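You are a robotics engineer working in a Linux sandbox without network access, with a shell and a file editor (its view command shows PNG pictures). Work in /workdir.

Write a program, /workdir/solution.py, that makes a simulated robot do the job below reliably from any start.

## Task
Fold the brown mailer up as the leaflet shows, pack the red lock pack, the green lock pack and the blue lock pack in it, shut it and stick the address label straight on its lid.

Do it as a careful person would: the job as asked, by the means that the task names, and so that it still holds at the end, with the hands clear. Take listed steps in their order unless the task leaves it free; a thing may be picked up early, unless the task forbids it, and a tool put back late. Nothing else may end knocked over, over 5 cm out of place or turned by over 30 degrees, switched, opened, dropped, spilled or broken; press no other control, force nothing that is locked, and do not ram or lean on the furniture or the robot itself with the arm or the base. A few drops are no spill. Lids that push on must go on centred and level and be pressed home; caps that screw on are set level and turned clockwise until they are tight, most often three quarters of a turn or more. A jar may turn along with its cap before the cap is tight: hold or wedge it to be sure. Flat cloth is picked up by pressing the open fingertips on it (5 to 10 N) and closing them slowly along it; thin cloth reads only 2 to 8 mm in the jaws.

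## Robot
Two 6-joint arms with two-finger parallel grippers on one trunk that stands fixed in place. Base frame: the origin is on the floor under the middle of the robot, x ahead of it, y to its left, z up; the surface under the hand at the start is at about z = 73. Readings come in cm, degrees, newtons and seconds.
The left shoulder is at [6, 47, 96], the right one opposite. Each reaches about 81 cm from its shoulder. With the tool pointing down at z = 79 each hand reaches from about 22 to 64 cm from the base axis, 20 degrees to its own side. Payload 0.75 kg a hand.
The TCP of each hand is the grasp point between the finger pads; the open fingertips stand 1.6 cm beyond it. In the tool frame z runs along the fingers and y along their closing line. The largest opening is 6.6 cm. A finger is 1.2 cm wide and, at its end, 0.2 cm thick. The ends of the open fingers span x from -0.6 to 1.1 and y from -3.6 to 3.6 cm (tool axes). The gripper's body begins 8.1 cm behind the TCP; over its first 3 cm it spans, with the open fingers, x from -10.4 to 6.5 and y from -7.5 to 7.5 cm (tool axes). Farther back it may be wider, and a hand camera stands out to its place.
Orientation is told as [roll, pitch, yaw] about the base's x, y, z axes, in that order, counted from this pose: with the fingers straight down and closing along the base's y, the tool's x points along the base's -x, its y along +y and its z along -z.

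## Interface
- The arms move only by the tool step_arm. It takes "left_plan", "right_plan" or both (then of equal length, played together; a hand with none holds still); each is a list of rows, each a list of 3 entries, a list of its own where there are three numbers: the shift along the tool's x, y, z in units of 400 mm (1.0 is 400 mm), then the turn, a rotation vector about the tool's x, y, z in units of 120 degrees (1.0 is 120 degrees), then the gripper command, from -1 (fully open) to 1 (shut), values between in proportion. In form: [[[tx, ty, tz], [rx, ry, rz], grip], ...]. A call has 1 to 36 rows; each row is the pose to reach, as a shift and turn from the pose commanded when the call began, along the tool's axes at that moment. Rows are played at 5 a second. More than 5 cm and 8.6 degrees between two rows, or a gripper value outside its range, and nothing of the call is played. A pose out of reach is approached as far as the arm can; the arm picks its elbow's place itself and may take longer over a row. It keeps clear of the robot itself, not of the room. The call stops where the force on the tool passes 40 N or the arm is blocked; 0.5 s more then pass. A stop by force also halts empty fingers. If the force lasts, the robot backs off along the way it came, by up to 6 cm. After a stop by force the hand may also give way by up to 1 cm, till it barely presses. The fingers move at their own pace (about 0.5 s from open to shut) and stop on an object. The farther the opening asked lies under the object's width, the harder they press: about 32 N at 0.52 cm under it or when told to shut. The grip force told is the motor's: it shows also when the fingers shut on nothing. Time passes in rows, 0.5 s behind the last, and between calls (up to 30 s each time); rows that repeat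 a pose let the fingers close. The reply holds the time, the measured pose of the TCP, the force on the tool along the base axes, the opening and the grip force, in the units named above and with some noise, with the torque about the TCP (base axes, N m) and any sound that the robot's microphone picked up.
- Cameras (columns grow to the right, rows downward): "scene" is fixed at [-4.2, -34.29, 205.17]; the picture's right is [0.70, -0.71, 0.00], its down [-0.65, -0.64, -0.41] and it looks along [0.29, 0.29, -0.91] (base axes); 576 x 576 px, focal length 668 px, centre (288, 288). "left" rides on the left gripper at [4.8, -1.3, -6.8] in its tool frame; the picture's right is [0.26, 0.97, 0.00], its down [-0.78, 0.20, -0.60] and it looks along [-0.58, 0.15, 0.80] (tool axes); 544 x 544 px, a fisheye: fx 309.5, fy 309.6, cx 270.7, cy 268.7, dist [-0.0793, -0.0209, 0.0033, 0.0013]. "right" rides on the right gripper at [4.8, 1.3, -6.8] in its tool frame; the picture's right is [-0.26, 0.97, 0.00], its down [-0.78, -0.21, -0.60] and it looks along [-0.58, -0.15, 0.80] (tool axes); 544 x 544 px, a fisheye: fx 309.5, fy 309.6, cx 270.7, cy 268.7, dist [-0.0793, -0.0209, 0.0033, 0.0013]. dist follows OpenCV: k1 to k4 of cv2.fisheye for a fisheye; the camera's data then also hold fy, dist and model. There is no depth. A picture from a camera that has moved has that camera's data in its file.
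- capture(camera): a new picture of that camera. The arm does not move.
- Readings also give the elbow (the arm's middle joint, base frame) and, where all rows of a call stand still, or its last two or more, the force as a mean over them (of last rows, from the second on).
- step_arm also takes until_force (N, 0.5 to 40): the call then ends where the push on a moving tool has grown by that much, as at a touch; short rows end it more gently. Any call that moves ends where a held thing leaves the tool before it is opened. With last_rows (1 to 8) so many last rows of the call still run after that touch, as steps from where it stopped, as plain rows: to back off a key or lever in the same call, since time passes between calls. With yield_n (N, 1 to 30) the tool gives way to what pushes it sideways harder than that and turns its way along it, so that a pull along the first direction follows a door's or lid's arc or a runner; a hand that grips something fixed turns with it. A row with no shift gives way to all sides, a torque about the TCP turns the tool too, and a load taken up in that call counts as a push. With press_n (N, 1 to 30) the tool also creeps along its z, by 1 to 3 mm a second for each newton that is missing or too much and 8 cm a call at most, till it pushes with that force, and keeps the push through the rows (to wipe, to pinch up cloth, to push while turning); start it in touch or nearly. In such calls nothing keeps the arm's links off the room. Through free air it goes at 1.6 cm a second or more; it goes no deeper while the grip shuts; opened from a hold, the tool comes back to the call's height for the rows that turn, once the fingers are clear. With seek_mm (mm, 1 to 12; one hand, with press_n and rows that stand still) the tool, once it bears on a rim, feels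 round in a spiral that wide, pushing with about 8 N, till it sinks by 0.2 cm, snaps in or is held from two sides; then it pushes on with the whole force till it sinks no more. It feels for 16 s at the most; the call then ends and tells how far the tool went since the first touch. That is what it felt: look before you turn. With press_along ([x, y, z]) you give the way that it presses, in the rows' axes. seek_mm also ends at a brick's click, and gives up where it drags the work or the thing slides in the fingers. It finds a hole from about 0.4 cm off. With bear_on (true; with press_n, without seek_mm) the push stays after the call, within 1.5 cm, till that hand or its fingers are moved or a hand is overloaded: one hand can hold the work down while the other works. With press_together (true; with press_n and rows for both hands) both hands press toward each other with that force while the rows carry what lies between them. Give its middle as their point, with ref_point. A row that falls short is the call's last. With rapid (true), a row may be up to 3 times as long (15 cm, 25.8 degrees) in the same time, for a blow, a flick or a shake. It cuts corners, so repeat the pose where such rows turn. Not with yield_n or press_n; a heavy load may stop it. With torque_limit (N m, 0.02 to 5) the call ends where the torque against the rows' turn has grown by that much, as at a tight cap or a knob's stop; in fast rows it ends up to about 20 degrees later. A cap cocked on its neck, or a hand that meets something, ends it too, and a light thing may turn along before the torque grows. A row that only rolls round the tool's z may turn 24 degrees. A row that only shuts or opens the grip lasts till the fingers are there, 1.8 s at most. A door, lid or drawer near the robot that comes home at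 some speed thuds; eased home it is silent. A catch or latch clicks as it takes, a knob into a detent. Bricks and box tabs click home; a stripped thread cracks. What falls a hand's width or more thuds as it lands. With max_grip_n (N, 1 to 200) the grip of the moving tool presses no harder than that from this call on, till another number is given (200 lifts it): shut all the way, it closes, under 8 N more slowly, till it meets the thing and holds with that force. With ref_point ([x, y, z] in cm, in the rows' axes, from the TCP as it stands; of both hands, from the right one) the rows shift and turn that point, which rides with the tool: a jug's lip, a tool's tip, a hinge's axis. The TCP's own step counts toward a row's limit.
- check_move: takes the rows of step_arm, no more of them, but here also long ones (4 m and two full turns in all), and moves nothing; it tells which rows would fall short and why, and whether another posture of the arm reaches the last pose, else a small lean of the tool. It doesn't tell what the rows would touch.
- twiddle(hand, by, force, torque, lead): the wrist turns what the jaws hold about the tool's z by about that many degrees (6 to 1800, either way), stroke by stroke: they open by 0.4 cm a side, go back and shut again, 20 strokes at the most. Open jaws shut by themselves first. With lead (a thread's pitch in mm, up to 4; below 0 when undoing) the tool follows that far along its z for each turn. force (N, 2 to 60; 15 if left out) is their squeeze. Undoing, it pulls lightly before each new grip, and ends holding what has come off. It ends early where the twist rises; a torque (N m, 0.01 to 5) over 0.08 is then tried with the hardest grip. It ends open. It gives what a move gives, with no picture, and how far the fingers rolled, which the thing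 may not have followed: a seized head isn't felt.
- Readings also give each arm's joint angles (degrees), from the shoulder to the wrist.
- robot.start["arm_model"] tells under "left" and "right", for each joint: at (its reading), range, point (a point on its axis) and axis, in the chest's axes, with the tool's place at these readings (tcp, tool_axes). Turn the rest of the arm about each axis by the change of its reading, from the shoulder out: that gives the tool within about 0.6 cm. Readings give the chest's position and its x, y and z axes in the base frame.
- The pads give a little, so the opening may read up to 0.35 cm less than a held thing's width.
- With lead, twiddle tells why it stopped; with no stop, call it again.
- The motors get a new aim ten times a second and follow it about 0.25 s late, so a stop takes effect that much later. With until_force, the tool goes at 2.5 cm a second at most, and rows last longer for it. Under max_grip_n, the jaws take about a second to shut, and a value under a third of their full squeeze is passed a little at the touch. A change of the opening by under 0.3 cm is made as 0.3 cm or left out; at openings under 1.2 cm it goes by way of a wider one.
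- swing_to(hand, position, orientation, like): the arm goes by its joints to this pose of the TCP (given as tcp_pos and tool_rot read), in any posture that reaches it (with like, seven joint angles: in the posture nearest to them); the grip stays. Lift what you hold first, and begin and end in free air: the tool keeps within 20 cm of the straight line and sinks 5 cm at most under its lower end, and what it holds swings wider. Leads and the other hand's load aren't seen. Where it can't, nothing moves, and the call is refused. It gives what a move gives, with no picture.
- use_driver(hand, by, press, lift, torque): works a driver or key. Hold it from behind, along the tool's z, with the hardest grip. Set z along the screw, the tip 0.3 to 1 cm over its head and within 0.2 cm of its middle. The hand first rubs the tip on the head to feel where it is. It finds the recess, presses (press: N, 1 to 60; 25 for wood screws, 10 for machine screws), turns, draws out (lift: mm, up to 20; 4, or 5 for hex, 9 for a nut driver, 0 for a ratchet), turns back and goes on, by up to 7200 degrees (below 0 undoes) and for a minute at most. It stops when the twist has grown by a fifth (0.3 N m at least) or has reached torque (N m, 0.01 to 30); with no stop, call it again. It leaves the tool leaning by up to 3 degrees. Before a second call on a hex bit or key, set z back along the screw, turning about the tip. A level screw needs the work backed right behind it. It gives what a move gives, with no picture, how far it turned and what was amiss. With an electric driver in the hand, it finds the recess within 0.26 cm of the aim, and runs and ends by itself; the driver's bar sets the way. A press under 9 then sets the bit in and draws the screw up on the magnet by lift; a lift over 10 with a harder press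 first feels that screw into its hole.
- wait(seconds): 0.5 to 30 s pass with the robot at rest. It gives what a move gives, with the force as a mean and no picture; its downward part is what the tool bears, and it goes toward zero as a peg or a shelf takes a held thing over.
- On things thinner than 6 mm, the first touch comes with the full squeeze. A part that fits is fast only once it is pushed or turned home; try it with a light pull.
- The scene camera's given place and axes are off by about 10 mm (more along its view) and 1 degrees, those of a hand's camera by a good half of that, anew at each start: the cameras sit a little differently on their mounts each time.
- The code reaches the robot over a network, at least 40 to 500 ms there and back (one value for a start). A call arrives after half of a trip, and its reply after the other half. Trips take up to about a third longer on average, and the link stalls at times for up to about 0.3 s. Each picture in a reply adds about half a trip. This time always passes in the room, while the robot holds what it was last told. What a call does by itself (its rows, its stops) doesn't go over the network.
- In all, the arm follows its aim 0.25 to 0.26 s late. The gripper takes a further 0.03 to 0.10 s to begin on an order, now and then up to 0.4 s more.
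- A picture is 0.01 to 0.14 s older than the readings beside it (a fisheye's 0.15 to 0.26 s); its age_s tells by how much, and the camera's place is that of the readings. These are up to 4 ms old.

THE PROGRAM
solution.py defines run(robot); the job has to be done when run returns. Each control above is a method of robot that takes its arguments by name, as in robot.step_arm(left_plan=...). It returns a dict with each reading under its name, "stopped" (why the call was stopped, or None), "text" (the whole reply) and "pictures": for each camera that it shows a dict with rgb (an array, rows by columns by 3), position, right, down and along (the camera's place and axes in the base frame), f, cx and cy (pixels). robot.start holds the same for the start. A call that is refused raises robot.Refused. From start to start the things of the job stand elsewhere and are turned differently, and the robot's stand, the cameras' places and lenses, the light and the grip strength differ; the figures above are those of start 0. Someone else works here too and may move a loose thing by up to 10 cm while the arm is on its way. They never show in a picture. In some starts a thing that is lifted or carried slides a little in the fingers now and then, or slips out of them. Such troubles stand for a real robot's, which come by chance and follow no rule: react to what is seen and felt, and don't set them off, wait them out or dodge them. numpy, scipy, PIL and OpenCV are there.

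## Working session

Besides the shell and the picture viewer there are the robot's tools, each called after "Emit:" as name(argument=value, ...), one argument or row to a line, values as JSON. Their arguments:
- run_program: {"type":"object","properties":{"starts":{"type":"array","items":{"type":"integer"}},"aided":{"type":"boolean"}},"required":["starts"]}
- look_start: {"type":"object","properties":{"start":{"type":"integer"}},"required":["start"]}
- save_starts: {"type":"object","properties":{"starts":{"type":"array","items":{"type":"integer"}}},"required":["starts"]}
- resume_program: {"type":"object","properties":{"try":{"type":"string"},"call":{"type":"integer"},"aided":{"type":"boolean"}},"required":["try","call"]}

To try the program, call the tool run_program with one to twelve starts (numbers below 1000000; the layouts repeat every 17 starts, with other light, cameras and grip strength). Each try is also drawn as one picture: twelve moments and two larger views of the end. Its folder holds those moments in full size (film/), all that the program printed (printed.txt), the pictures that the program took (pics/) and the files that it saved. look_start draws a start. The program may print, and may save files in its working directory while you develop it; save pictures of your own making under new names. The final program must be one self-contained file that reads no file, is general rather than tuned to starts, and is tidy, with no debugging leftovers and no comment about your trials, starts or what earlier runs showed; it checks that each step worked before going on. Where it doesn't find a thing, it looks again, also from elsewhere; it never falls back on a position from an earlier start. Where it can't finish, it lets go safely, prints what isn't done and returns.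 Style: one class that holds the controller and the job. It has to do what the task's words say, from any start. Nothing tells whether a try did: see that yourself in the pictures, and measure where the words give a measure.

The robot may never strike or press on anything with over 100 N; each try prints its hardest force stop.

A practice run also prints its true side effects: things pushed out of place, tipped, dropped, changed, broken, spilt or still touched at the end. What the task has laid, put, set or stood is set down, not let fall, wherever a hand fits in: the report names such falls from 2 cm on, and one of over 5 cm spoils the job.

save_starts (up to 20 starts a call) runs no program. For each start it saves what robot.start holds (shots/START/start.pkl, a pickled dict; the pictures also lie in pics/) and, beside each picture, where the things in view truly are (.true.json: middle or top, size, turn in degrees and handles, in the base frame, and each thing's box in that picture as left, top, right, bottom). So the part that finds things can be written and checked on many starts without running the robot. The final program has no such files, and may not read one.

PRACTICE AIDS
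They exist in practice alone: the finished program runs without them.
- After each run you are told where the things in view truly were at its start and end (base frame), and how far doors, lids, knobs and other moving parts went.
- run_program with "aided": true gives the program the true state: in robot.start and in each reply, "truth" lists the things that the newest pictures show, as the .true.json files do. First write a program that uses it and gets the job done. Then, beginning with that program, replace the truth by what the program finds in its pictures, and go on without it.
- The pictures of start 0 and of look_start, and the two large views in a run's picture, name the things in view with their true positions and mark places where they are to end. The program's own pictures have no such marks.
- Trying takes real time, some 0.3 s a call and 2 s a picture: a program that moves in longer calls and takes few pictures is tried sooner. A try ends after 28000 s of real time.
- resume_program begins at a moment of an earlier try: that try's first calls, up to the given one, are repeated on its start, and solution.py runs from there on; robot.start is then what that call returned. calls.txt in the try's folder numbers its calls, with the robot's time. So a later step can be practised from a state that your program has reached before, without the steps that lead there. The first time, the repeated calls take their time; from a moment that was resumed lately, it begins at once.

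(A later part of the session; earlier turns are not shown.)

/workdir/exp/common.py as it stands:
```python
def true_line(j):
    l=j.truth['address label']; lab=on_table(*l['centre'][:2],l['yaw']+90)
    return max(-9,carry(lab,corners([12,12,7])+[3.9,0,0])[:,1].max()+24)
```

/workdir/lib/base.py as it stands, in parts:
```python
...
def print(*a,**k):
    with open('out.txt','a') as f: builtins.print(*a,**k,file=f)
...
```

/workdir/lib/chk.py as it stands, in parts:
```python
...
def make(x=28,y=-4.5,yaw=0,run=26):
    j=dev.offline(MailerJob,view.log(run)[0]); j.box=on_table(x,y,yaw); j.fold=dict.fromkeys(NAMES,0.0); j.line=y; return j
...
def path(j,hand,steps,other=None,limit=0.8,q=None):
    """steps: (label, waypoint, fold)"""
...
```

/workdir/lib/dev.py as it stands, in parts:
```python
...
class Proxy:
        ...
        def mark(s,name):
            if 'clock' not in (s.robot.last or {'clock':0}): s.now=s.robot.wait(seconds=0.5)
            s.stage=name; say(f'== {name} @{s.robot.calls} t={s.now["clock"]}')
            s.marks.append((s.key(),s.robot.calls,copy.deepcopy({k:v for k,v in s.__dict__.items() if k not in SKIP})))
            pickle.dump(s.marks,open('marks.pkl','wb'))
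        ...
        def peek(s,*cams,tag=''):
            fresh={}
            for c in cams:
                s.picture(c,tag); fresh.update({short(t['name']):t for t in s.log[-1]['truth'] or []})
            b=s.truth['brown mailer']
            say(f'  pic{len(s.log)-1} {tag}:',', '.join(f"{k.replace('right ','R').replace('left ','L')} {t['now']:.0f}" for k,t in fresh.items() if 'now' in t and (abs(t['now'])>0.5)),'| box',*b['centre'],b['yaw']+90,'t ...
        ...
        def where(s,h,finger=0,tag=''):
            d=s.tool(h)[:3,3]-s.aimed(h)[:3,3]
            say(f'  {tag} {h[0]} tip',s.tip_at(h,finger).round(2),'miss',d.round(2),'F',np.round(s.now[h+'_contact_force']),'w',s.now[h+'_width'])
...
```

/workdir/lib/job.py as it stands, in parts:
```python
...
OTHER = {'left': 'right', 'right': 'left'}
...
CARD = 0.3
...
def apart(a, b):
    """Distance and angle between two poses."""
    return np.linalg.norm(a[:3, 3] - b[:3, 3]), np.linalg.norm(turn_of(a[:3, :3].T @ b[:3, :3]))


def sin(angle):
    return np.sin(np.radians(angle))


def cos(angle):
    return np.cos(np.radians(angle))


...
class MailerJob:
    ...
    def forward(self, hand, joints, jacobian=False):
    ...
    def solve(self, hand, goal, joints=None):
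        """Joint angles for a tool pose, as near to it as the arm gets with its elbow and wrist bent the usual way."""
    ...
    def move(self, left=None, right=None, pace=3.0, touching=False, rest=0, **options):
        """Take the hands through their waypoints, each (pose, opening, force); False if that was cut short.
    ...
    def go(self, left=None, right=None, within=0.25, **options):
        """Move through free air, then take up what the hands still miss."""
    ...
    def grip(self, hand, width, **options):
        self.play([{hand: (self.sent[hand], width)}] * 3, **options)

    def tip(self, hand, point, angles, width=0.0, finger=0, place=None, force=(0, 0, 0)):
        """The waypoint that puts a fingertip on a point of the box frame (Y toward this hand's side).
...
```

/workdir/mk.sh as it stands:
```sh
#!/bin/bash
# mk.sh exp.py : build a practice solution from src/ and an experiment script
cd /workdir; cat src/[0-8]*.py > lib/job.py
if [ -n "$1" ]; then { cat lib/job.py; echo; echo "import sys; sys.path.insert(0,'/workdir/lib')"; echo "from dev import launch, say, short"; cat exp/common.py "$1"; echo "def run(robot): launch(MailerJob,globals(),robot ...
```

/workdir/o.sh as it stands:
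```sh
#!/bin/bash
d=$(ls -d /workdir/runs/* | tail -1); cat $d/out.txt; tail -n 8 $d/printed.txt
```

View /workdir/tmp/a.png

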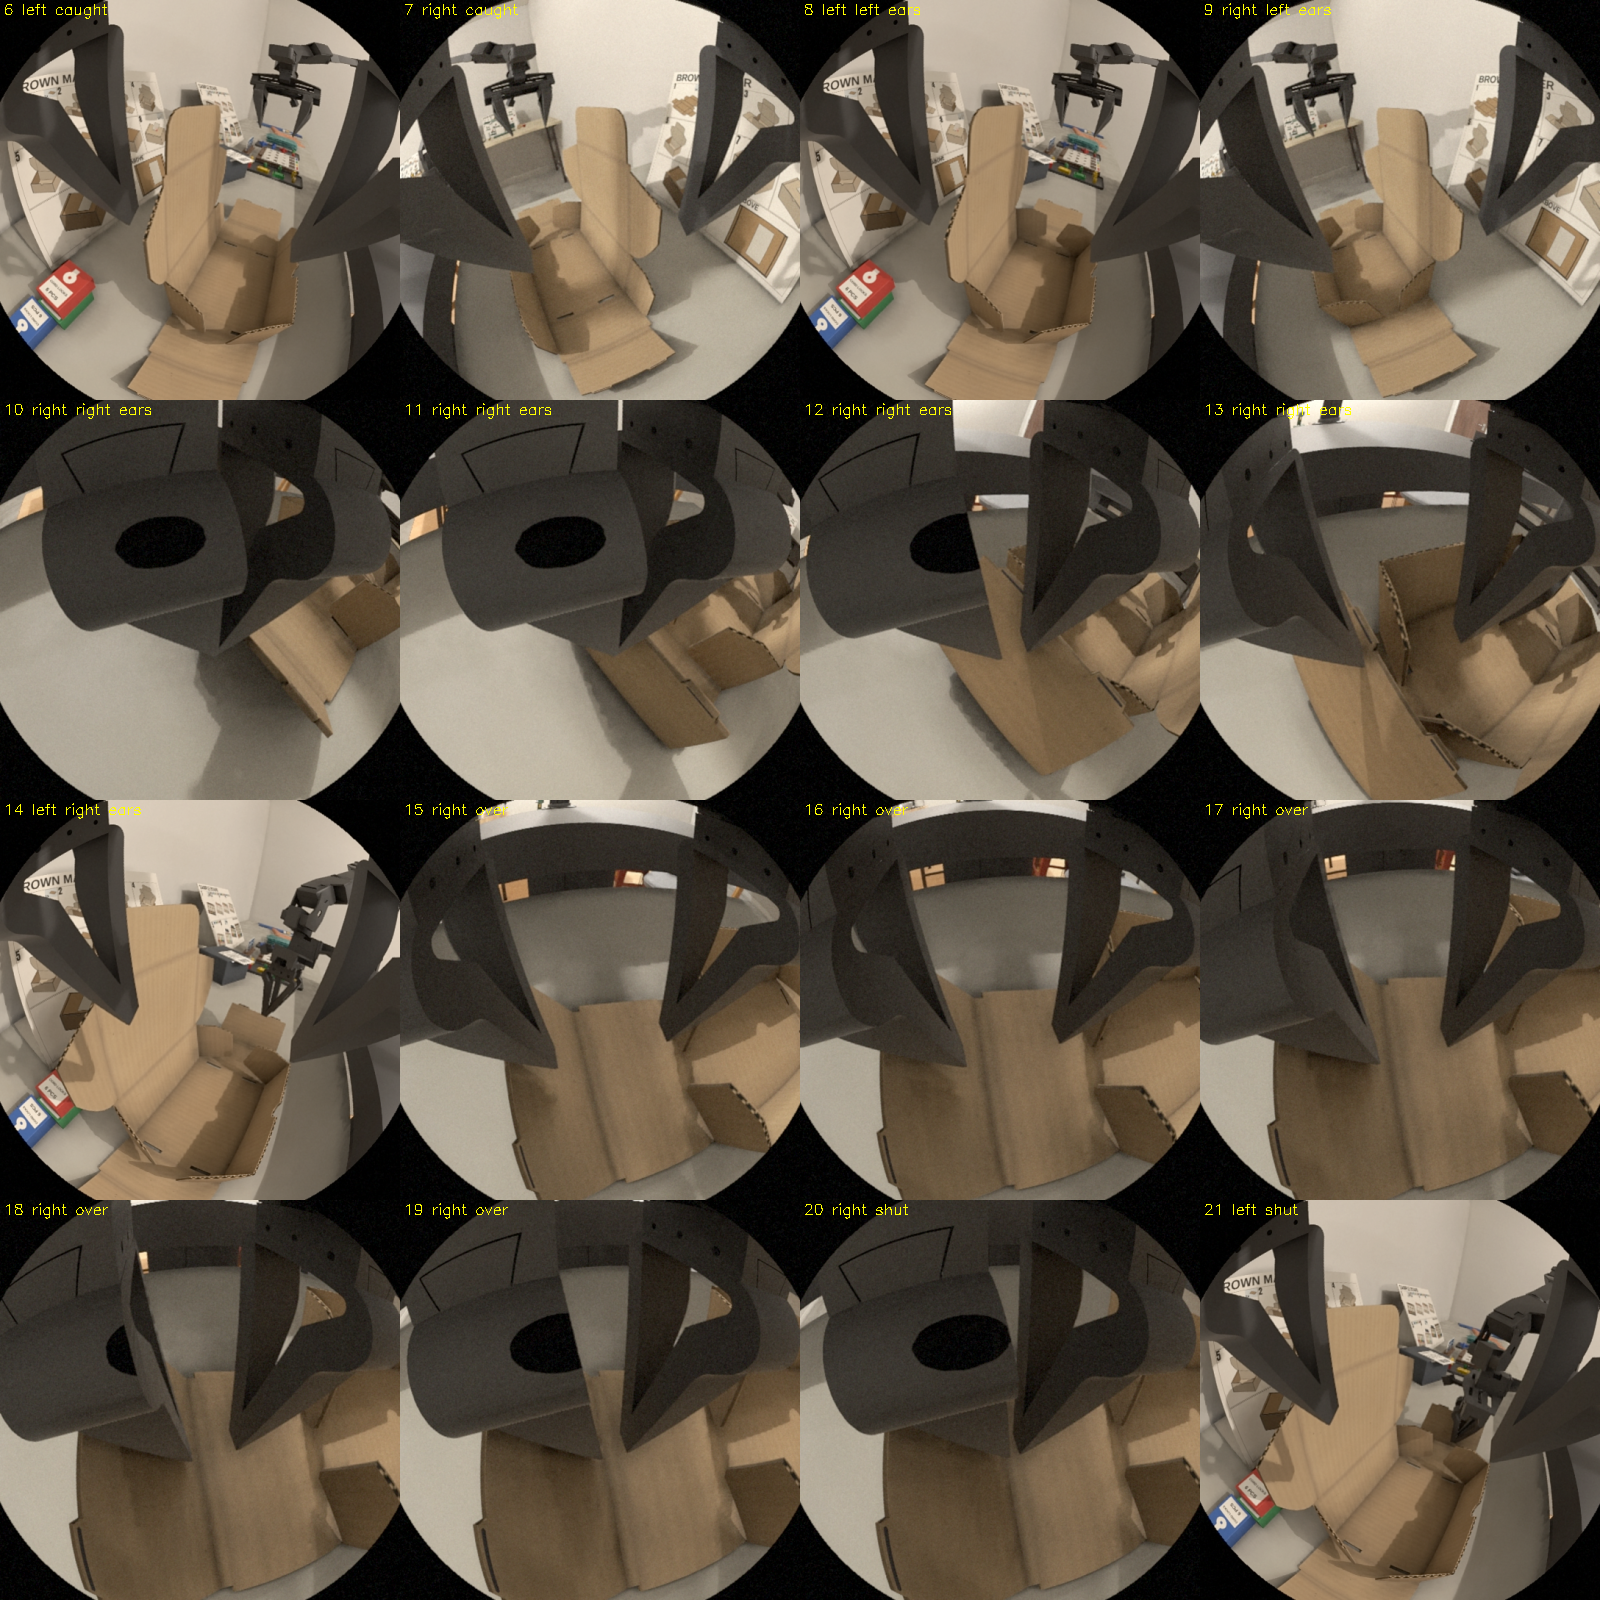

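```bash
cd /workdir; cat > tmp/p8.py <<'E'
import sys; sys.path.insert(0,'/workdir/lib')
from chk import *
j=make(38,1)
j.fold.update({'front':75,'back':75,'lid':9,'left wing':14,'left front ear':65,'left back ear':68,'right front ear':72,'right back ear':70,'left inner':17,'right inner':25})
for h in ('right','left'):
  print(h)
  for pt in ((16.5,3.3),(12,7.3),(6.2,7.3)):
    for lean in (10,14,20,25,30):
        best=[]
        for ahead in (-12,-4,4,12):
            sp=next((s for s in range(180,90,-3) if abs(j.solve(h,j.tip(h,[-0.8,*pt],[lean,ahead,s],3,-1)[0])[5])<168 and apart(j.forward(h,j.solve(h,j.tip(h,[-0.8,*pt],[lean,ahead,s],3,-1)[0])),j.tip(h,[-0.8,*pt],[lean,ahead,s],3,-1)[0])[1]<0.5),None)
            best.append(sp)
        print(pt,lean,best)
E
python3 tmp/p8.py
```

```text
right
(16.5, 3.3) 10 [180, 180, 180, 180]
(16.5, 3.3) 14 [180, 180, 180, 180]
(16.5, 3.3) 20 [180, 177, 174, 174]
(16.5, 3.3) 25 [180, 159, 162, 165]
(16.5, 3.3) 30 [180, 180, 180, 156]
(12, 7.3) 10 [180, 180, 180, 180]
(12, 7.3) 14 [180, 180, 180, 180]
(12, 7.3) 20 [180, 180, 180, 180]
(12, 7.3) 25 [180, 180, 177, 177]
(12, 7.3) 30 [159, 165, 165, 168]
(6.2, 7.3) 10 [180, 180, 180, 180]
(6.2, 7.3) 14 [180, 180, 180, 180]
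(6.2, 7.3) 20 [180, 180, 180, 180]
(6.2, 7.3) 25 [180, 180, 180, 180]
(6.2, 7.3) 30 [180, 180, 177, 177]
left
(16.5, 3.3) 10 [180, 180, 180, 180]
(16.5, 3.3) 14 [180, 180, 180, 180]
(16.5, 3.3) 20 [171, 171, 171, 171]
(16.5, 3.3) 25 [180, 180, 159, 162]
(16.5, 3.3) 30 [180, 180, 180, 180]
(12, 7.3) 10 [180, 180, 180, 180]
(12, 7.3) 14 [180, 180, 180, 180]
(12, 7.3) 20 [180, 180, 180, 180]
(12, 7.3) 25 [177, 174, 174, 174]
(12, 7.3) 30 [180, 159, 162, 165]
(6.2, 7.3) 10 [180, 180, 180, 180]
(6.2, 7.3) 14 [180, 180, 180, 180]
(6.2, 7.3) 20 [180, 180, 180, 180]
(6.2, 7.3) 25 [180, 180, 180, 180]
(6.2, 7.3) 30 [174, 174, 174, 174]
```

```bash
cd /workdir; cat > tmp/p8.py <<'E'
import sys; sys.path.insert(0,'/workdir/lib')
from chk import *
j=make(38,1)
j.fold.update({'front':75,'back':75,'lid':9,'left wing':14,'left front ear':65,'left back ear':68,'right front ear':72,'right back ear':70,'left inner':17,'right inner':25})
for h in ('right','left'):
  print(h); o=OTHER[h]
  hold=j.tip(o,[-1,4,0.3],[18,-6,-90])
  path(j,o,[('hold',hold,{})])
  st=[]
  for (y,z,lean,w,sp,of,inn) in [(23.2,1,14,0,159,0,25),(20.5,3.6,14,0,159,0,55),(18.3,3.6,20,0,150,0,75),(16.5,3.3,24,0,148,2,85),(15.7,4.6,24,0.5,150,12,80),(14.3,6.1,22,2,156,27,80),(12.6,7.2,20,4,165,42,80),(10.7,7.8,18,4,175,57,80),(8.6,7.9,16,4,180,72,80),(6.6,7.5,14,4,180,87,80),(5.4,5.6,8,4.4,180,88,100),(5.9,3.9,3,3.9,180,88,130),(6.9,2.8,0,2.8,180,88,145),(8.4,2.3,0,1,180,90,150)]:
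      st.append((f'{y},{z}',j.tip(h,[-0.8,y,z],[lean,-2,sp],w,-1),{h+' outer':of,h+' inner':inn,h+' top':12}))
  path(j,h,st,hold,limit=0.5)
E
python3 tmp/p8.py
```

```text
right
    hold reach 0.0 q [ 51  41  94  14  28 130] table 5.6 plat 10.2 xmax 44  {'f+:base': -0.1, 'f+:Lfront ear': 0.5, 's+:Lfront ear': 0.6, 'f-:base': -0.1}
  23.2,1 reach 0.0 q [  33   28  118   24   27 -147] table 6.9 plat 6.5 xmax 44 hands 17.9 {}
20.5,3.6 reach 0.0 q [  36   25  115   19   31 -138] table 9.5 plat 6.7 xmax 44 hands 16.2 {}
18.3,3.6 reach 0.0 q [  37   26  115   32   29 -140] table 8.8 plat 7.1 xmax 44 hands 15.5 {}
16.5,3.3 reach 0.0 q [  37   28  114   41   27 -146] table 8.1 plat 7.3 xmax 44 hands 13.8 {'f+:Rinner': 0.2, 'f-:Rinner': 0.2}
15.7,4.6 reach 0.0 q [  38   27  113   38   29 -144] table 9.2 plat 7.0 xmax 44 hands 13.4 {'f+:Rinner': 0.2, 'f-:Rinner': -0.1}
14.3,6.1 reach 0.0 q [  40   25  111   31   31 -141] table 10.5 plat 6.4 xmax 43 hands 12.6 {'f-:Rinner': -0.1}
12.6,7.2 reach 0.0 q [  41   25  109   25   33 -143] table 11.2 plat 6.0 xmax 43 hands 11.4 {'f-:Rinner': 0.0}
10.7,7.8 reach 0.0 q [  44   27  104   19   37 -145] table 12.2 plat 6.4 xmax 43 hands 9.8 {'f-:Rinner': 0.1}
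 8.6,7.9 reach 0.0 q [  46   29   98   15   40 -144] table 12.5 plat 6.8 xmax 43 hands 7.9 {'f-:Rinner': 0.1}
 6.6,7.5 reach 0.0 q [  49   32   93   11   43 -139] table 12.4 plat 6.8 xmax 43 hands 5.9 {'f-:Rinner': 0.1}
 5.4,5.6 reach 0.0 q [  51   38   86    5   49 -132] table 11.3 plat 6.8 xmax 43 hands 3.5 {'f+:Rfront ear': 0.3, 'f+:Router': 0.2, 'f+:Rtop': 0.5, 'f-:Rinner': -0.2}
 5.9,3.9 reach 0.0 q [  52   41   82    0   53 -128] table 10.3 plat 6.8 xmax 43 hands 2.3 {'f+:Rfront ear': -0.1, 'f+:Router': 0.3, 'f-:Rinner': 0.3}
 6.9,2.8 reach 0.0 q [  53   43   81   -2   55 -126] table 9.6 plat 6.8 xmax 43 hands 1.9 {'f+:Rfront ear': -0.5, 'f+:Router': 0.2, 'f+:Rtop': 0.3, 'f+:Rinner': 0.5, 'f-:Rinner': 0.2}
 8.4,2.3 reach 0.0 q [  52   43   82   -2   54 -127] table 9.1 plat 6.8 xmax 43 hands 2.3 {'f+:Rfront ear': -0.5, 'f+:Router': 0.0, 'f+:Rtop': 0.3, 'f+:Rinner': 0.5, 'f-:Rinner': -0.4}
left
    hold reach 0.0 q [ 52  43  89  12  30 134] table 5.6 plat 10.2 xmax 44  {'f+:base': -0.1, 'f-:base': -0.1, 'f-:Rfront ear': 0.5, 's-:Rfront ear': 0.4}
  23.2,1 reach 0.0 q [  30   27  121   26   26 -151] table 6.9 plat 6.5 xmax 44 hands 17.9 {}
20.5,3.6 reach 0.0 q [  34   24  117   21   31 -142] table 9.5 plat 6.7 xmax 44 hands 16.2 {}
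18.3,3.6 reach 0.0 q [  34   25  117   33   29 -144] table 8.8 plat 7.1 xmax 44 hands 15.5 {}
16.5,3.3 reach 0.0 q [  35   27  117   43   27 -150] table 8.1 plat 7.3 xmax 44 hands 13.8 {'f+:Linner': 0.2, 'f-:Linner': 0.2}
15.7,4.6 reach 0.0 q [  35   25  116   40   29 -148] table 9.2 plat 7.0 xmax 44 hands 13.4 {'f+:Linner': -0.1, 'f-:Linner': 0.2}
14.3,6.1 reach 0.0 q [  37   24  115   33   31 -145] table 10.5 plat 6.4 xmax 43 hands 12.6 {'f+:Linner': -0.0}
12.6,7.2 reach 0.0 q [  39   23  112   27   33 -147] table 11.2 plat 6.0 xmax 43 hands 11.4 {'f+:Linner': 0.1}
10.7,7.8 reach 0.0 q [  42   25  108   21   36 -149] table 12.2 plat 6.4 xmax 43 hands 9.8 {'f+:Linner': 0.1}
 8.6,7.9 reach 0.0 q [  44   27  102   16   39 -147] table 12.5 plat 6.8 xmax 43 hands 7.9 {'f+:Linner': 0.1}
 6.6,7.5 reach 0.0 q [  47   30   97   12   42 -141] table 12.4 plat 6.8 xmax 43 hands 5.9 {'f+:Linner': 0.1}
 5.4,5.6 reach 0.0 q [  49   35   91    5   47 -134] table 11.3 plat 6.8 xmax 43 hands 3.5 {'f+:Linner': -0.2, 'f-:Louter': 0.2, 'f-:Ltop': 0.5}
 5.9,3.9 reach 0.0 q [  51   38   87    0   51 -130] table 10.3 plat 6.8 xmax 43 hands 2.3 {'f+:Linner': 0.3, 'f-:Lfront ear': 0.1, 'f-:Louter': 0.3}
 6.9,2.8 reach 0.0 q [  51   40   86   -2   53 -128] table 9.6 plat 6.8 xmax 43 hands 1.9 {'f+:Linner': 0.1, 'f-:Lfront ear': -0.2, 'f-:Louter': 0.2, 'f-:Ltop': 0.3, 'f-:Linner': 0.5}
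 8.4,2.3 reach 0.0 q [  51   40   87   -2   51 -128] table 9.1 plat 6.8 xmax 43 hands 2.3 {'f+:Linner': -0.4, 'f-:Lfront ear': -0.1, 'f-:Louter': 0.0, 'f-:Ltop': 0.3, 'f-:Linner': 0.4}
```

```bash
cd /workdir; cat > exp/e24.py <<'E'
def script(j):
    h='right'; o='left'
    def C(y,z,lean,w,sp): return j.tip(h,[-0.8,y,z],[lean,-2,sp],w,-1)
    if j.stage=='right ears':
        j.hold(o,(-1,4),(18,-6,-90),15,above=10); j.where(o)
        rest=j.fold[h+' inner']
        def arc(angle, reach, drop): return C(16.3+reach*cos(angle),CARD/2+reach*sin(angle)-drop,14,0,159)
        drop=min(1.3,6.25*sin(rest)-0.6)
        j.go(**{h:[arc(rest,7.6,d) for d in (-4,drop+1.3*sin(rest))]})
        j.move(**{h:[arc(a,5.5,drop-0.3*sin(a)) for a in np.arange(rest,50,6)]},pace=0.8,touching=True); j.where(h,-1); j.peek(h)
        for a in [(18.3,3.6,20,0,150),(16.5,3.3,24,0,148),(15.7,4.6,24,0.5,150),(14.3,6.1,22,2,156),(12.6,7.2,20,4,165),(10.7,7.8,18,4,175),(8.6,7.9,16,4,180),(6.6,7.5,14,4,180)]:
            j.move(**{h:C(*a)},pace=1,touching=True); j.where(h,-1,a); j.peek(h)
        j.mark('over')
    for a in [(5.4,5.6,8,4.4,180),(5.9,3.9,3,3.9,180),(6.9,2.8,0,2.8,180),(8.4,2.3,0,1,180)]:
        j.move(**{h:C(*a)},pace=1,touching=True); j.where(h,-1,a); j.peek(h)
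    j.grip(h,0.3); j.where(h,-1); j.peek(h,o,'scene',tag='shut'); j.mark('pinched')
E
./mk.sh exp/e24.py
```

```text
(no output)
```

Emit:
resume_program(
  try="048_start4",
  call=237,
  aided=true,
)

```text
start 4: the program ran to its end; ended at 608 s after 35 calls; force stops 0; side effects: order box is still touched; order box right front ear is still touched; picture: runs/049_start4/film.png
truly, at the start (base frame, cm): brown mailer middle [28.7, -3.6, 73.1], turned -103.0 degrees; red lock pack middle [26.3, 26.7, 74.0], turned -96.0 degrees; brown mailer inside top [29.1, -3.6, 73.3], turned -103.0 degrees; green lock pack middle [37.5, 25.1, 74.0], turned 89.0 degrees; blue lock pack middle [45.9, 14.7, 74.0], turned -88.0 degrees; address label middle [49.5, -35.0, 80.5], turned -111.0 degrees; brown mailer left inner wall middle [33.1, 15.4, 73.1], turned to 0.0 degrees (shut 90.0, open 0.0); brown mailer left wall top middle [32.3, 12.0, 73.1], turned to 0.0 degrees (shut 90.0, open 0.0); brown mailer left back ear middle [40.0, 5.7, 73.1], turned to 0.0 degrees (shut 90.0, open 0.0); brown mailer left outer wall middle [31.5, 8.6, 73.1], turned to -0.0 degrees (shut 90.0, open 0.0); brown mailer right back ear middle [34.7, -16.9, 73.1], turned to 0.0 degrees (shut 90.0, open 0.0); brown mailer left lid wing middle [48.6, 2.6, 73.1], turned to 0.0 degrees (shut 90.0, open 0.0); brown mailer right outer wall middle [25.8, -15.7, 73.1], turned to -0.0 degrees (shut 90.0, open 0.0); brown mailer right wall top middle [25.0, -19.1, 73.1], turned to 0.0 degrees (shut 90.0, open 0.0); brown mailer back wall middle [37.5, -5.6, 73.1], turned to -0.0 degrees (shut 90.0, open 0.0); brown mailer right inner wall middle [24.3, -22.5, 73.1], turned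 to 0.0 degrees (shut 90.0, open 0.0)
truly, at the end (base frame, cm): brown mailer middle [38.4, 2.4, 73.1], turned -87.0 degrees; brown mailer inside top [38.8, 2.5, 73.3], turned -87.0 degrees; blue lock pack middle [56.9, 27.0, 74.0], turned 0.0 degrees; address label middle [49.5, -35.0, 80.5], turned -111.0 degrees; brown mailer right front ear middle [35.7, -7.2, 76.1], turned to 79.2 degrees (shut 90.0, open 0.0); brown mailer right back ear middle [43.2, -7.2, 76.7], turned to 70.2 degrees (shut 90.0, open 0.0); brown mailer left front ear middle [34.4, 12.5, 76.1], turned to 61.4 degrees (shut 90.0, open 0.0); brown mailer right outer wall middle [39.1, -10.0, 73.4], turned to 4.3 degrees (shut 90.0, open 0.0); brown mailer front wall middle [32.6, 2.1, 76.3], turned to 91.7 degrees (shut 90.0, open 0.0); brown mailer left outer wall middle [37.8, 14.9, 73.2], turned to 0.0 degrees (shut 90.0, open 0.0); brown mailer right wall top middle [39.2, -13.5, 73.6], turned to -0.3 degrees (shut 90.0, open 0.0); brown mailer left back ear middle [42.2, 12.6, 76.7], turned to 67.4 degrees (shut 90.0, open 0.0); brown mailer right inner wall middle [39.3, -15.5, 76.3], turned to 54.6 degrees (shut 90.0, open 0.0); brown mailer back wall middle [45.1, 2.8, 76.2], turned to 74.9 degrees (shut 90.0, open 0.0); brown mailer right lid wing middle [47.1, -7.7, 85.0], turned to 0.1 degrees (shut 90.0, open 0.0); brown mailer left wall top middle [37.6, 18.4, 73.2], turned to 1.1 degrees (shut 90.0, open 0.0)
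truly, parts that move: brown mailer left inner wall turns from 90 (shut) to 0 (open) degrees: 0 at the start, 0 to 41.3 on the way, 16.7 at the end; brown mailer left wall top turns from 90 (shut) to 0 (open) degrees: 0 at the start, -0.6 to 1.4 on the way, 1.1 at the end; brown mailer left back ear turns from 90 (shut) to 0 (open) degrees: 0 at the start, -0.8 to 125.4 on the way, 67.4 at the end; brown mailer left outer wall turns from 90 (shut) to 0 (open) degrees: -0 at the start, -0.1 to 0.1 on the way, 0 at the end; brown mailer right back ear turns from 90 (shut) to 0 (open) degrees: 0 at the start, -0.8 to 130.4 on the way, 70.2 at the end; brown mailer left lid wing turns from 90 (shut) to 0 (open) degrees: 0 at the start, 0 to 14.2 on the way, 14.2 at the end; brown mailer right outer wall turns from 90 (shut) to 0 (open) degrees: -0 at the start, -0.1 to 21.6 on the way, 4.3 at the end; brown mailer right wall top turns from 90 (shut) to 0 (open) degrees: 0 at the start, -1.4 to 11.2 on the way, -0.3 at the end
```

```bash
cd /workdir; ./o.sh; python3 lib/view.py - "range(len(L))" 4 380
```

```text
resumed 0.01 048_start4 right ears
   l tip [-1.35  4.17  0.08] miss [-0.34  0.15 -0.21] F [-3.  4. 19.] w 0.0
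   r tip [-0.34 21.34  2.85] miss [ 0.5  -1.12 -0.09] F [ -3. -10.  -1.] w 0.0
  pic0 : Rinner 41, Lfront ear 61, Rtop 1, front 75, Lback ear 67, back 75, Ltop 1, Rfront ear 76 | box 38.3 2.4 73.1 3.0 tilt 0
  (18.3, 3.6, 20, 0, 150) r tip [ 0.14 19.13  4.26] miss [ 0.93 -0.8   0.65] F [ 4. -2.  6.] w 0.0
  pic1 : Rinner 61, Lfront ear 61, Rtop 6, front 75, Lback ear 67, back 75, Rfront ear 75, Ltop 1 | box 38.5 2.5 73.1 4.0 tilt 0
  (16.5, 3.3, 24, 0, 148) r tip [-0.16 17.22  3.3 ] miss [ 0.63 -0.69  0.  ] F [-3. -6.  6.] w 0.0
  pic2 : Rinner 76, Rtop 10, Lfront ear 61, front 75, Lback ear 67, Rfront ear 75, back 75, Rback ear 70 | box 38.5 2.5 73.1 3.0 tilt 0
  (15.7, 4.6, 24, 0.5, 150) r tip [-0.45 16.3   4.54] miss [ 0.39 -0.53 -0.04] F [ 2. -2. -7.] w 0.37
  pic3 : Rinner 73, Rtop 10, Lfront ear 61, Router 11, front 75, Lback ear 67, Rfront ear 75, Rback ear 70, back 75 | box 38.4 2.5 73.1 3.0 tilt 0
  (14.3, 6.1, 22, 2, 156) r tip [-0.42 14.9   5.91] miss [ 0.4  -0.56 -0.18] F [-0. -3. -6.] w 1.94
  pic4 : Rinner 82, Rtop 11, Lfront ear 61, front 75, Router 17, Rfront ear 75, Lback ear 67, Rback ear 70, back 75 | box 38.4 2.5 73.1 3.0 tilt 0
  (12.6, 7.2, 20, 4, 165) r tip [-0.43 13.01  7.11] miss [ 0.36 -0.36 -0.08] F [ 1. -2. -7.] w 3.94
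  pic5 : Rinner 92, Rtop 11, Lfront ear 61, front 75, Rfront ear 75, Router 22, Lback ear 67, Rback ear 70, back 75 | box 38.4 2.5 73.1 3.0 tilt 0
  (10.7, 7.8, 18, 4, 175) r tip [-0.72 10.92  7.66] miss [ 0.08 -0.21 -0.13] F [-8. -8.  3.] w 3.98
  pic6 : Rinner 88, Lfront ear 61, Rfront ear 75, front 75, Rtop 7, Lback ear 67, Router 12, Rback ear 70, back 75 | box 38.4 2.5 73.1 3.0 tilt 0
  (8.6, 7.9, 16, 4, 180) r tip [-0.79  8.81  7.67] miss [ 0.01 -0.19 -0.21] F [ -8. -10.   2.] w 3.98
  pic7 : Rinner 100, Rfront ear 75, Lfront ear 61, front 75, Lback ear 67, Router 19, Rtop 10, Rback ear 70, back 75 | box 38.5 2.5 73.1 3.0 tilt 0
  (6.6, 7.5, 14, 4, 180) r tip [-0.65  6.81  7.23] miss [ 0.15 -0.19 -0.26] F [-7. -9.  1.] w 3.98
  pic8 : Rfront ear 75, Lfront ear 61, front 75, Rback ear 70, Lback ear 67, Router 6, back 75, Rinner 56 | box 38.5 2.5 73.1 3.0 tilt 0
== over @259 t=596.7
  (5.4, 5.6, 8, 4.4, 180) r tip [-0.35  5.59  5.48] miss [ 0.43 -0.11 -0.11] F [ -5. -10.   4.] w 4.28
  pic9 : Rfront ear 76, Lfront ear 61, Rback ear 70, front 75, Lback ear 67, Router 6, back 75, Rinner 55 | box 38.5 2.5 73.1 3.0 tilt 0
  (5.9, 3.9, 3, 3.9, 180) r tip [0.45 6.57 4.28] miss [ 1.23 -0.62  0.37] F [ -4. -10.   5.] w 3.88
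  pic10 : Rfront ear 70, Rback ear 70, Lfront ear 61, Router 6, front 85, Lback ear 67, Rinner 55, back 75 | box 38.5 2.5 73.1 3.0 tilt 0
  (6.9, 2.8, 0, 2.8, 180) r tip [1.06 7.55 3.52] miss [ 1.81 -0.61  0.69] F [ -2. -10.   8.] w 2.79
  pic11 : Rfront ear 72, Rback ear 70, Lfront ear 61, Router 3, front 92, Lback ear 67, Rinner 55, back 75 | box 38.5 2.5 73.1 3.0 tilt 0
  (8.4, 2.3, 0, 1, 180) r tip [1.07 8.81 3.48] miss [ 1.83 -0.37  1.17] F [14. 10.  3.] w 0.99
  pic12 : Rfront ear 77, Rback ear 70, Lfront ear 61, Router 4, front 92, Lback ear 67, Rinner 55, back 75 | box 38.4 2.4 73.1 3.0 tilt 0
   r tip [1.09 9.23 3.47] miss [ 1.85 -0.48  1.16] F [12.  9.  2.] w 0.37
  pic15 shut: Rfront ear 79, Rback ear 70, Lfront ear 61, Router 4, front 92, Lback ear 67, Rinner 55, back 75, Ltop 1 | box 38.4 2.4 73.1 3.0 tilt 0
== pinched @272 t=608.1
end @272 t=608.1
```

View /workdir/tmp/a.png

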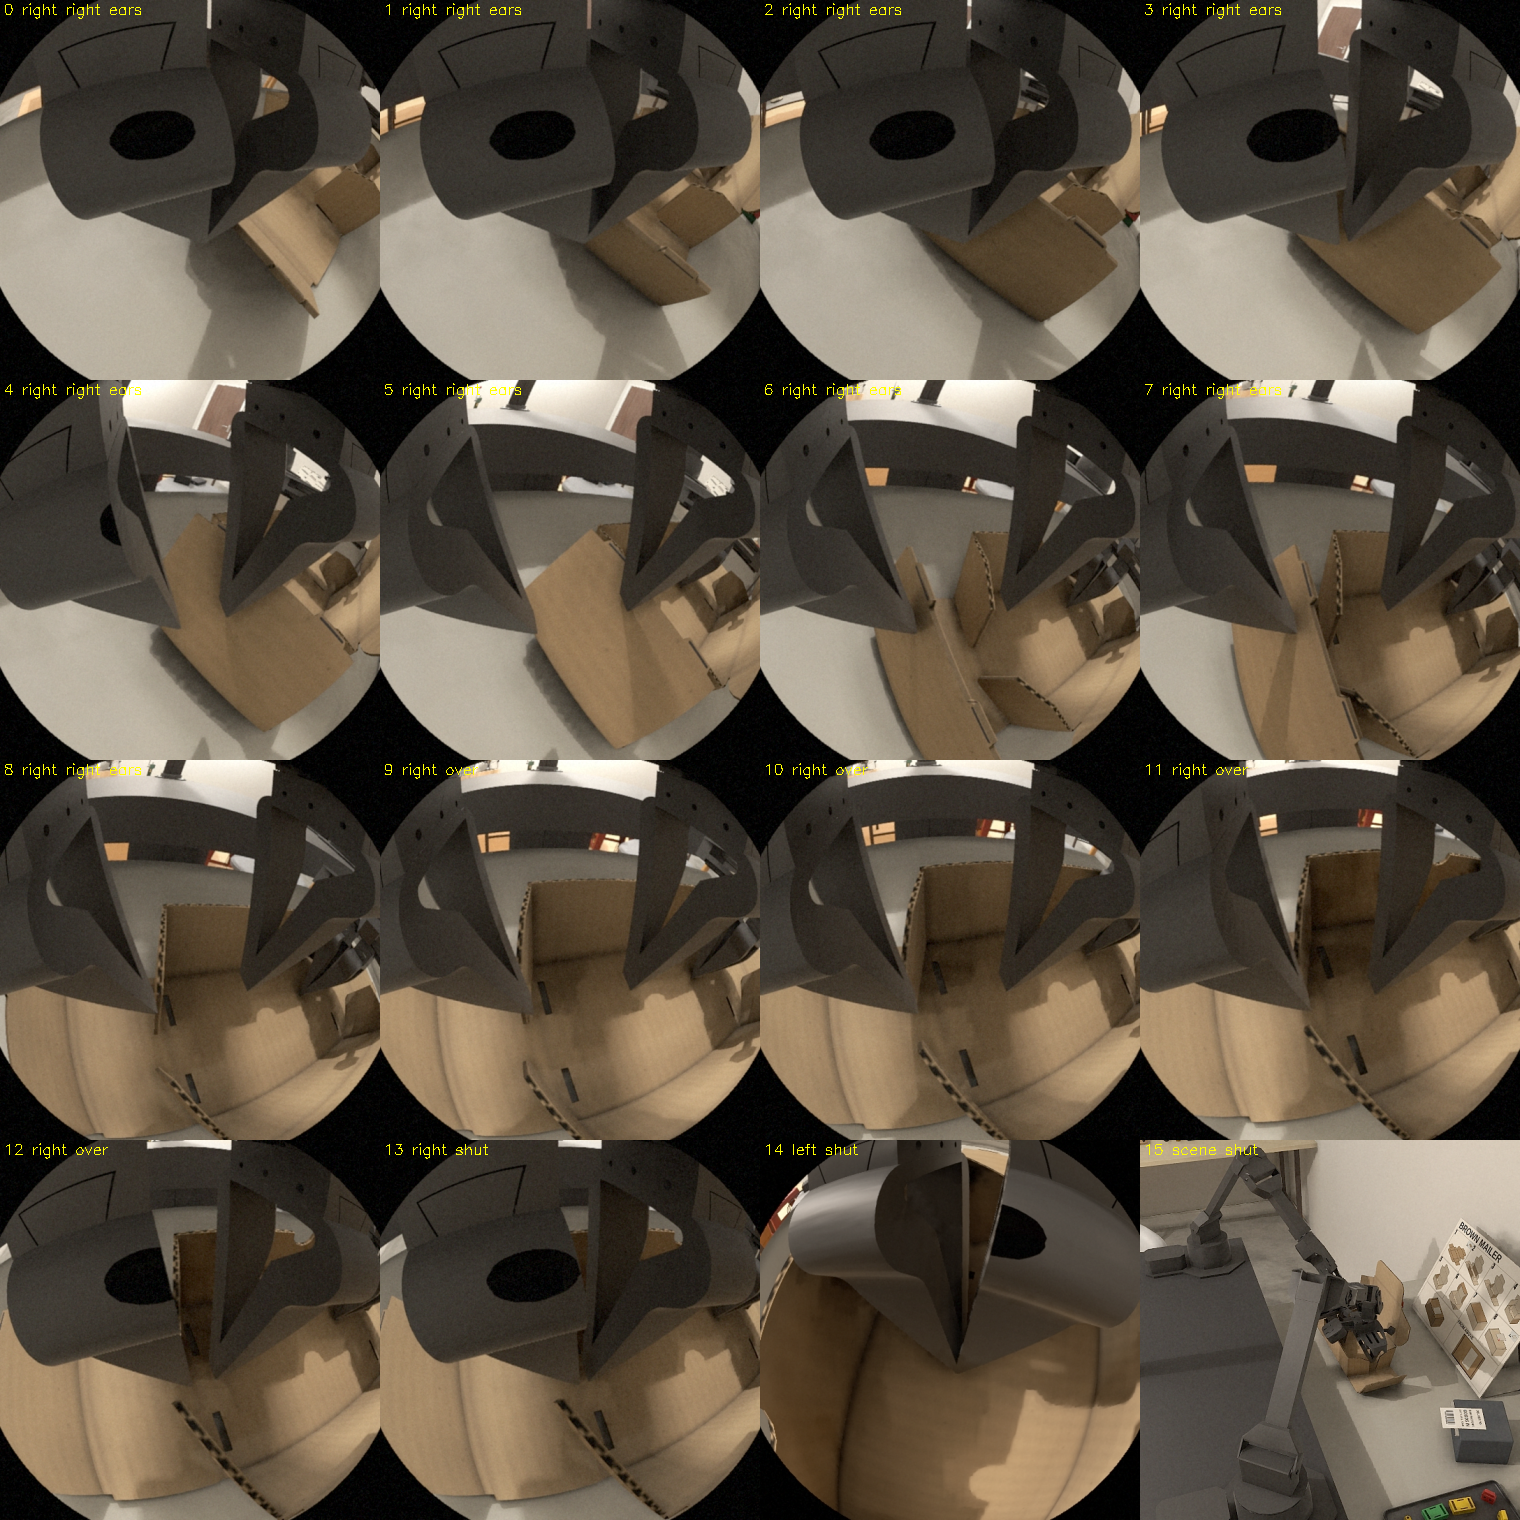

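```bash
cd /workdir; cat > exp/e24.py <<'E'
def script(j):
    h='right'; o='left'
    def C(y,z,lean,w,f=1): return j.tip(h,[-0.3,y,z],[lean,-3,180-0.4*max(0,lean)*(y>12)],w,f)
    if j.stage=='right ears':
        j.hold(o,(-1,4),(18,-6,-90),15,above=10); j.where(o)
        rest=j.fold[h+' inner']
        def arc(angle, reach, drop): return C(16.3+reach*cos(angle),CARD/2+reach*sin(angle)-drop,14,5)
        drop=min(1.3,6.25*sin(rest)-0.6)
        j.go(**{h:[arc(rest,7.4,d) for d in (-4,drop+1.15*sin(rest))]})
        j.move(**{h:[arc(a,5.5,drop-0.3*sin(a)) for a in np.arange(rest,60,6)]},pace=0.8,touching=True); j.where(h,1); j.peek(h)
        for a in [(16.4,2.0,14,4.5)]+[(9.33+7.2*cos(a),0.15+7.2*sin(a),14,w) for a,w in ((26,5),(40,6),(55,6.6),(70,6.6),(85,6.6),(100,6.6),(113,6.6))]:
            j.move(**{h:C(*a)},pace=1,touching=True); j.where(h,1,np.round(a,1)); j.peek(h)
        j.mark('over')
    for a in [(6.5,6.8,14,0,1),(6.2,7.4,0,0,-1),(6.2,7.5,0,6.6,-1),(5.6,5.8,0,6.2,-1),(5.4,5.2,0,4.3,-1),(5.9,3.9,0,3.8,-1),(6.9,2.8,0,2.8,-1),(8.4,2.3,0,1,-1)]:
        j.move(**{h:C(*a)},pace=1,touching=True,rest=2); j.where(h,a[-1],a); j.peek(h)
    j.grip(h,0.3); j.where(h,-1); j.peek(h,o,'scene',tag='shut'); j.mark('pinched')
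E
./mk.sh exp/e24.py
```

```text
(no output)
```

Emit:
resume_program(
  try="048_start4",
  call=237,
  aided=true,
)

```text
start 4: the program ran to its end; ended at 620 s after 44 calls; force stops 0; side effects: order box is still touched; order box right side is still touched; order box right inner is still touched; picture: runs/050_start4/film.png
truly, at the start (base frame, cm): brown mailer middle [28.7, -3.6, 73.1], turned -103.0 degrees; red lock pack middle [26.3, 26.7, 74.0], turned -96.0 degrees; brown mailer inside top [29.1, -3.6, 73.3], turned -103.0 degrees; green lock pack middle [37.5, 25.1, 74.0], turned 89.0 degrees; blue lock pack middle [45.9, 14.7, 74.0], turned -88.0 degrees; address label middle [49.5, -35.0, 80.5], turned -111.0 degrees; brown mailer left inner wall middle [33.1, 15.4, 73.1], turned to 0.0 degrees (shut 90.0, open 0.0); brown mailer left wall top middle [32.3, 12.0, 73.1], turned to 0.0 degrees (shut 90.0, open 0.0); brown mailer left back ear middle [40.0, 5.7, 73.1], turned to 0.0 degrees (shut 90.0, open 0.0); brown mailer left outer wall middle [31.5, 8.6, 73.1], turned to -0.0 degrees (shut 90.0, open 0.0); brown mailer right back ear middle [34.7, -16.9, 73.1], turned to 0.0 degrees (shut 90.0, open 0.0); brown mailer left lid wing middle [48.6, 2.6, 73.1], turned to 0.0 degrees (shut 90.0, open 0.0); brown mailer right outer wall middle [25.8, -15.7, 73.1], turned to -0.0 degrees (shut 90.0, open 0.0); brown mailer right wall top middle [25.0, -19.1, 73.1], turned to 0.0 degrees (shut 90.0, open 0.0); brown mailer back wall middle [37.5, -5.6, 73.1], turned to -0.0 degrees (shut 90.0, open 0.0); brown mailer right inner wall middle [24.3, -22.5, 73.1], turned to 0.0 degrees (shut 90.0, open 0.0)
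truly, at the end (base frame, cm): brown mailer middle [38.3, 2.3, 73.1], turned -88.0 degrees; brown mailer inside top [38.7, 2.3, 73.3], turned -88.0 degrees; blue lock pack middle [56.9, 27.0, 74.0], turned 0.0 degrees; address label middle [49.5, -35.0, 80.5], turned -111.0 degrees; brown mailer right wall top middle [38.6, -6.9, 79.8], turned to 8.8 degrees (shut 90.0, open 0.0); brown mailer right inner wall middle [38.5, -4.4, 78.2], turned to 117.8 degrees (shut 90.0, open 0.0); brown mailer right outer wall middle [38.6, -7.0, 76.3], turned to 90.6 degrees (shut 90.0, open 0.0); brown mailer right front ear middle [34.2, -6.8, 76.9], turned to 90.9 degrees (shut 90.0, open 0.0); brown mailer right back ear middle [42.9, -6.5, 76.8], turned to 90.9 degrees (shut 90.0, open 0.0); brown mailer left front ear middle [33.2, 12.4, 76.8], turned to 61.4 degrees (shut 90.0, open 0.0); brown mailer front wall middle [31.4, 2.1, 76.1], turned to 71.0 degrees (shut 90.0, open 0.0); brown mailer left outer wall middle [37.9, 14.8, 73.2], turned to 0.1 degrees (shut 90.0, open 0.0); brown mailer left back ear middle [42.5, 12.4, 76.8], turned to 67.4 degrees (shut 90.0, open 0.0); brown mailer back wall middle [45.2, 2.5, 76.1], turned to 71.3 degrees (shut 90.0, open 0.0); brown mailer right lid wing middle [47.5, -7.9, 84.8], turned to 0.1 degrees (shut 90.0, open 0.0); brown mailer left wall top middle [37.7, 18.3, 73.2], turned to 1.2 degrees (shut 90.0, open 0.0)
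truly, parts that move: brown mailer left inner wall turns from 90 (shut) to 0 (open) degrees: 0 at the start, 0 to 16.7 on the way, 16.7 at the end; brown mailer left wall top turns from 90 (shut) to 0 (open) degrees: 0 at the start, 0 to 1.3 on the way, 1.2 at the end; brown mailer left back ear turns from 90 (shut) to 0 (open) degrees: 0 at the start, 0 to 67.4 on the way, 67.4 at the end; brown mailer left outer wall turns from 90 (shut) to 0 (open) degrees: -0 at the start, -0 to 0.1 on the way, 0.1 at the end; brown mailer right back ear turns from 90 (shut) to 0 (open) degrees: 0 at the start, 0 to 107.5 on the way, 90.9 at the end; brown mailer left lid wing turns from 90 (shut) to 0 (open) degrees: 0 at the start, 0 to 14.2 on the way, 14.2 at the end; brown mailer right outer wall turns from 90 (shut) to 0 (open) degrees: -0 at the start, -0 to 96.2 on the way, 90.6 at the end; brown mailer right wall top turns from 90 (shut) to 0 (open) degrees: 0 at the start, 0 to 12.5 on the way, 8.8 at the end
```

```bash
cd /workdir; ./o.sh | cut -c1-150; python3 lib/view.py - "range(len(L))" 5 310
```

```text
resumed 0.01 048_start4 right ears
   l tip [-1.4   4.21  0.08] miss [-0.38  0.19 -0.21] F [-5.  6. 22.] w 0.0
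   r tip [-0.13 19.68  3.69] miss [ 0.19 -0.36 -0.02] F [-0. -4. -7.] w 5.03
  pic0 : Rinner 44, Rtop 7, Lfront ear 61, front 75, Router 3, Lback ear 67, Rfront ear 76, Rback ear 70, back 75 | box 38.2 2.3 73.1 2.0 tilt 0
  [16.4  2.  14.   4.5] r tip [ 0.42 17.11  1.96] miss [ 0.75 -0.68 -0.05] F [ -6. -12.   4.] w 4.49
  pic1 : Rinner 64, Rtop 12, Lfront ear 61, Rback ear 70, Rfront ear 76, front 75, Lback ear 67, back 75 | box 38.2 2.3 73.1 2.0 tilt 0
  [15.8  3.3 14.   5. ] r tip [ 0.33 16.67  3.25] miss [ 0.67 -0.9  -0.09] F [ 0. -5. -6.] w 4.86
  pic2 : Rinner 62, Rtop 11, Router 11, Lfront ear 61, Rback ear 70, Rfront ear 76, front 75, Lback ear 67, back 75 | box 38.2 2.3 73.1 2.0 tilt 0
  [14.8  4.8 14.   6. ] r tip [ 0.29 15.64  4.61] miss [ 0.65 -0.71 -0.19] F [-1. -5. -6.] w 6.09
  pic3 : Rinner 68, Rtop 12, Router 23, Lfront ear 61, Rback ear 70, Rfront ear 76, front 75, Lback ear 67 | box 38.2 2.3 73.1 2.0 tilt 0
  [13.5  6.  14.   6.6] r tip [ 0.28 14.13  6.  ] miss [ 0.62 -0.72 -0.08] F [ -8. -12.   4.] w 6.43
  pic4 : Rinner 72, Rtop 12, Lfront ear 61, Router 37, Rback ear 70, Rfront ear 76, front 75, Lback ear 67 | box 38.2 2.3 73.1 2.0 tilt 0
  [11.8  6.9 14.   6.6] r tip [ 0.28 12.31  6.99] miss [ 0.6  -0.58  0.04] F [ -8. -11.   3.] w 6.43
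  pic5 : Rinner 74, Rtop 12, Lfront ear 61, Rfront ear 76, Router 53, Rback ear 74, front 75, Lback ear 67 | box 38.2 2.3 73.1 2.0 tilt 0
  [10.   7.3 14.   6.6] r tip [ 0.24 10.2   7.52] miss [ 0.53 -0.33  0.17] F [ -7. -11.   4.] w 6.39
  pic6 : Rinner 73, Rtop 11, Lfront ear 61, front 73, Router 70, Rfront ear 82, Rback ear 81, Lback ear 67 | box 38.2 2.3 73.1 2.0 tilt 0
  [ 8.1  7.2 14.   6.6] r tip [0.24 8.24 7.54] miss [ 0.52 -0.25  0.27] F [ -6. -10.   4.] w 6.39
  pic7 : Rinner 71, Rtop 10, Lfront ear 61, front 73, Router 86, Lback ear 67, Rfront ear 88, Rback ear 88, back 70 | box 38.2 2.3 73.1 2.0 tilt 0
  [ 6.5  6.8 14.   6.6] r tip [0.26 6.81 7.14] miss [ 0.56 -0.36  0.33] F [ -7. -14.   4.] w 6.43
  pic8 : Rinner 70, Rtop 12, Lfront ear 61, front 72, Router 96, Lback ear 67, Rfront ear 109, Rback ear 107, back 70 | box 38.2 2.3 73.1 2.0 tilt 0
== over @260 t=599.2
  (6.5, 6.8, 14, 0, 1) r tip [0.1  6.51 7.29] miss [ 0.39 -0.01  0.48] F [10. 12. -2.] w 0.0
  pic9 : Rinner 86, Rtop 10, Lfront ear 61, Router 80, Rfront ear 86, front 71, Rback ear 85, Lback ear 67, back 69 | box 38.2 2.3 73.1 2.0 tilt 0
  (6.2, 7.4, 0, 0, -1) r tip [0.1  6.29 7.57] miss [ 0.4  -0.08  0.16] F [ -6. -10.   1.] w 0.0
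  pic10 : Rinner 83, Rtop 9, Lfront ear 61, Router 81, Rfront ear 86, front 71, Rback ear 86, Lback ear 67, back 69 | box 38.2 2.3 73.1 2.0 tilt 0
  (6.2, 7.5, 0, 6.6, -1) r tip [-0.1   6.08  7.79] miss [0.2  0.14 0.29] F [10. 13. -2.] w 6.56
  pic11 : Rinner 85, Rtop 8, Lfront ear 61, Router 78, Rfront ear 85, front 71, Rback ear 84, Lback ear 67 | box 38.2 2.3 73.1 2.0 tilt 0
  (5.6, 5.8, 0, 6.2, -1) r tip [0.02 5.13 6.11] miss [0.31 0.49 0.29] F [-7. -9.  5.] w 6.15
  pic12 : Rtop 9, Rinner 97, Router 85, Rfront ear 88, Lfront ear 61, Rback ear 94, front 71, Lback ear 67, back 70 | box 38.2 2.3 73.1 2.0 tilt 0
  (5.4, 5.2, 0, 4.3, -1) r tip [0.03 5.05 5.53] miss [0.32 0.36 0.32] F [ -7. -11.   5.] w 4.28
  pic13 : Rinner 101, Rtop 8, Router 92, Rfront ear 95, Lfront ear 61, Rback ear 101, front 71, Lback ear 67, back 70 | box 38.2 2.3 73.1 2.0 tilt 0
  (5.9, 3.9, 0, 3.8, -1) r tip [0.1  4.94 5.26] miss [0.35 0.81 1.3 ] F [ 2.  4. 18.] w 4.05
  pic14 : Rinner 107, Rtop 4, Router 95, Rfront ear 106, Rback ear 106, Lfront ear 61, front 71, Lback ear 67, back 71 | box 38.2 2.3 73.1 2.0 tilt 0
  (6.9, 2.8, 0, 2.8, -1) r tip [0.16 5.5  5.26] miss [0.39 0.95 2.4 ] F [-2. -1. 33.] w 3.64
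  pic15 : Rtop 3, Rinner 113, Router 93, Rfront ear 99, Rback ear 99, Lfront ear 61, front 71, Lback ear 67, back 71 | box 38.2 2.3 73.1 2.0 tilt 0
  (8.4, 2.3, 0, 1, -1) r tip [0.21 6.43 5.17] miss [0.41 0.96 2.81] F [-6. -4. 23.] w 2.96
  pic16 : Rtop 5, Rinner 120, Router 90, Rfront ear 90, Rback ear 90, Lfront ear 61, front 70, Lback ear 67, back 71 | box 38.2 2.3 73.1 2.0 tilt 0
   r tip [0.21 6.57 5.15] miss [0.42 0.91 2.79] F [-5. -4. 23.] w 2.79
  pic19 shut: Rtop 8, Rinner 118, Router 91, Rfront ear 91, Rback ear 91, Lfront ear 61, front 71, Lback ear 67, back 71, Ltop 1 | box 38.3 2.3 73.1 2
== pinched @281 t=620.0
end @281 t=620.0
```

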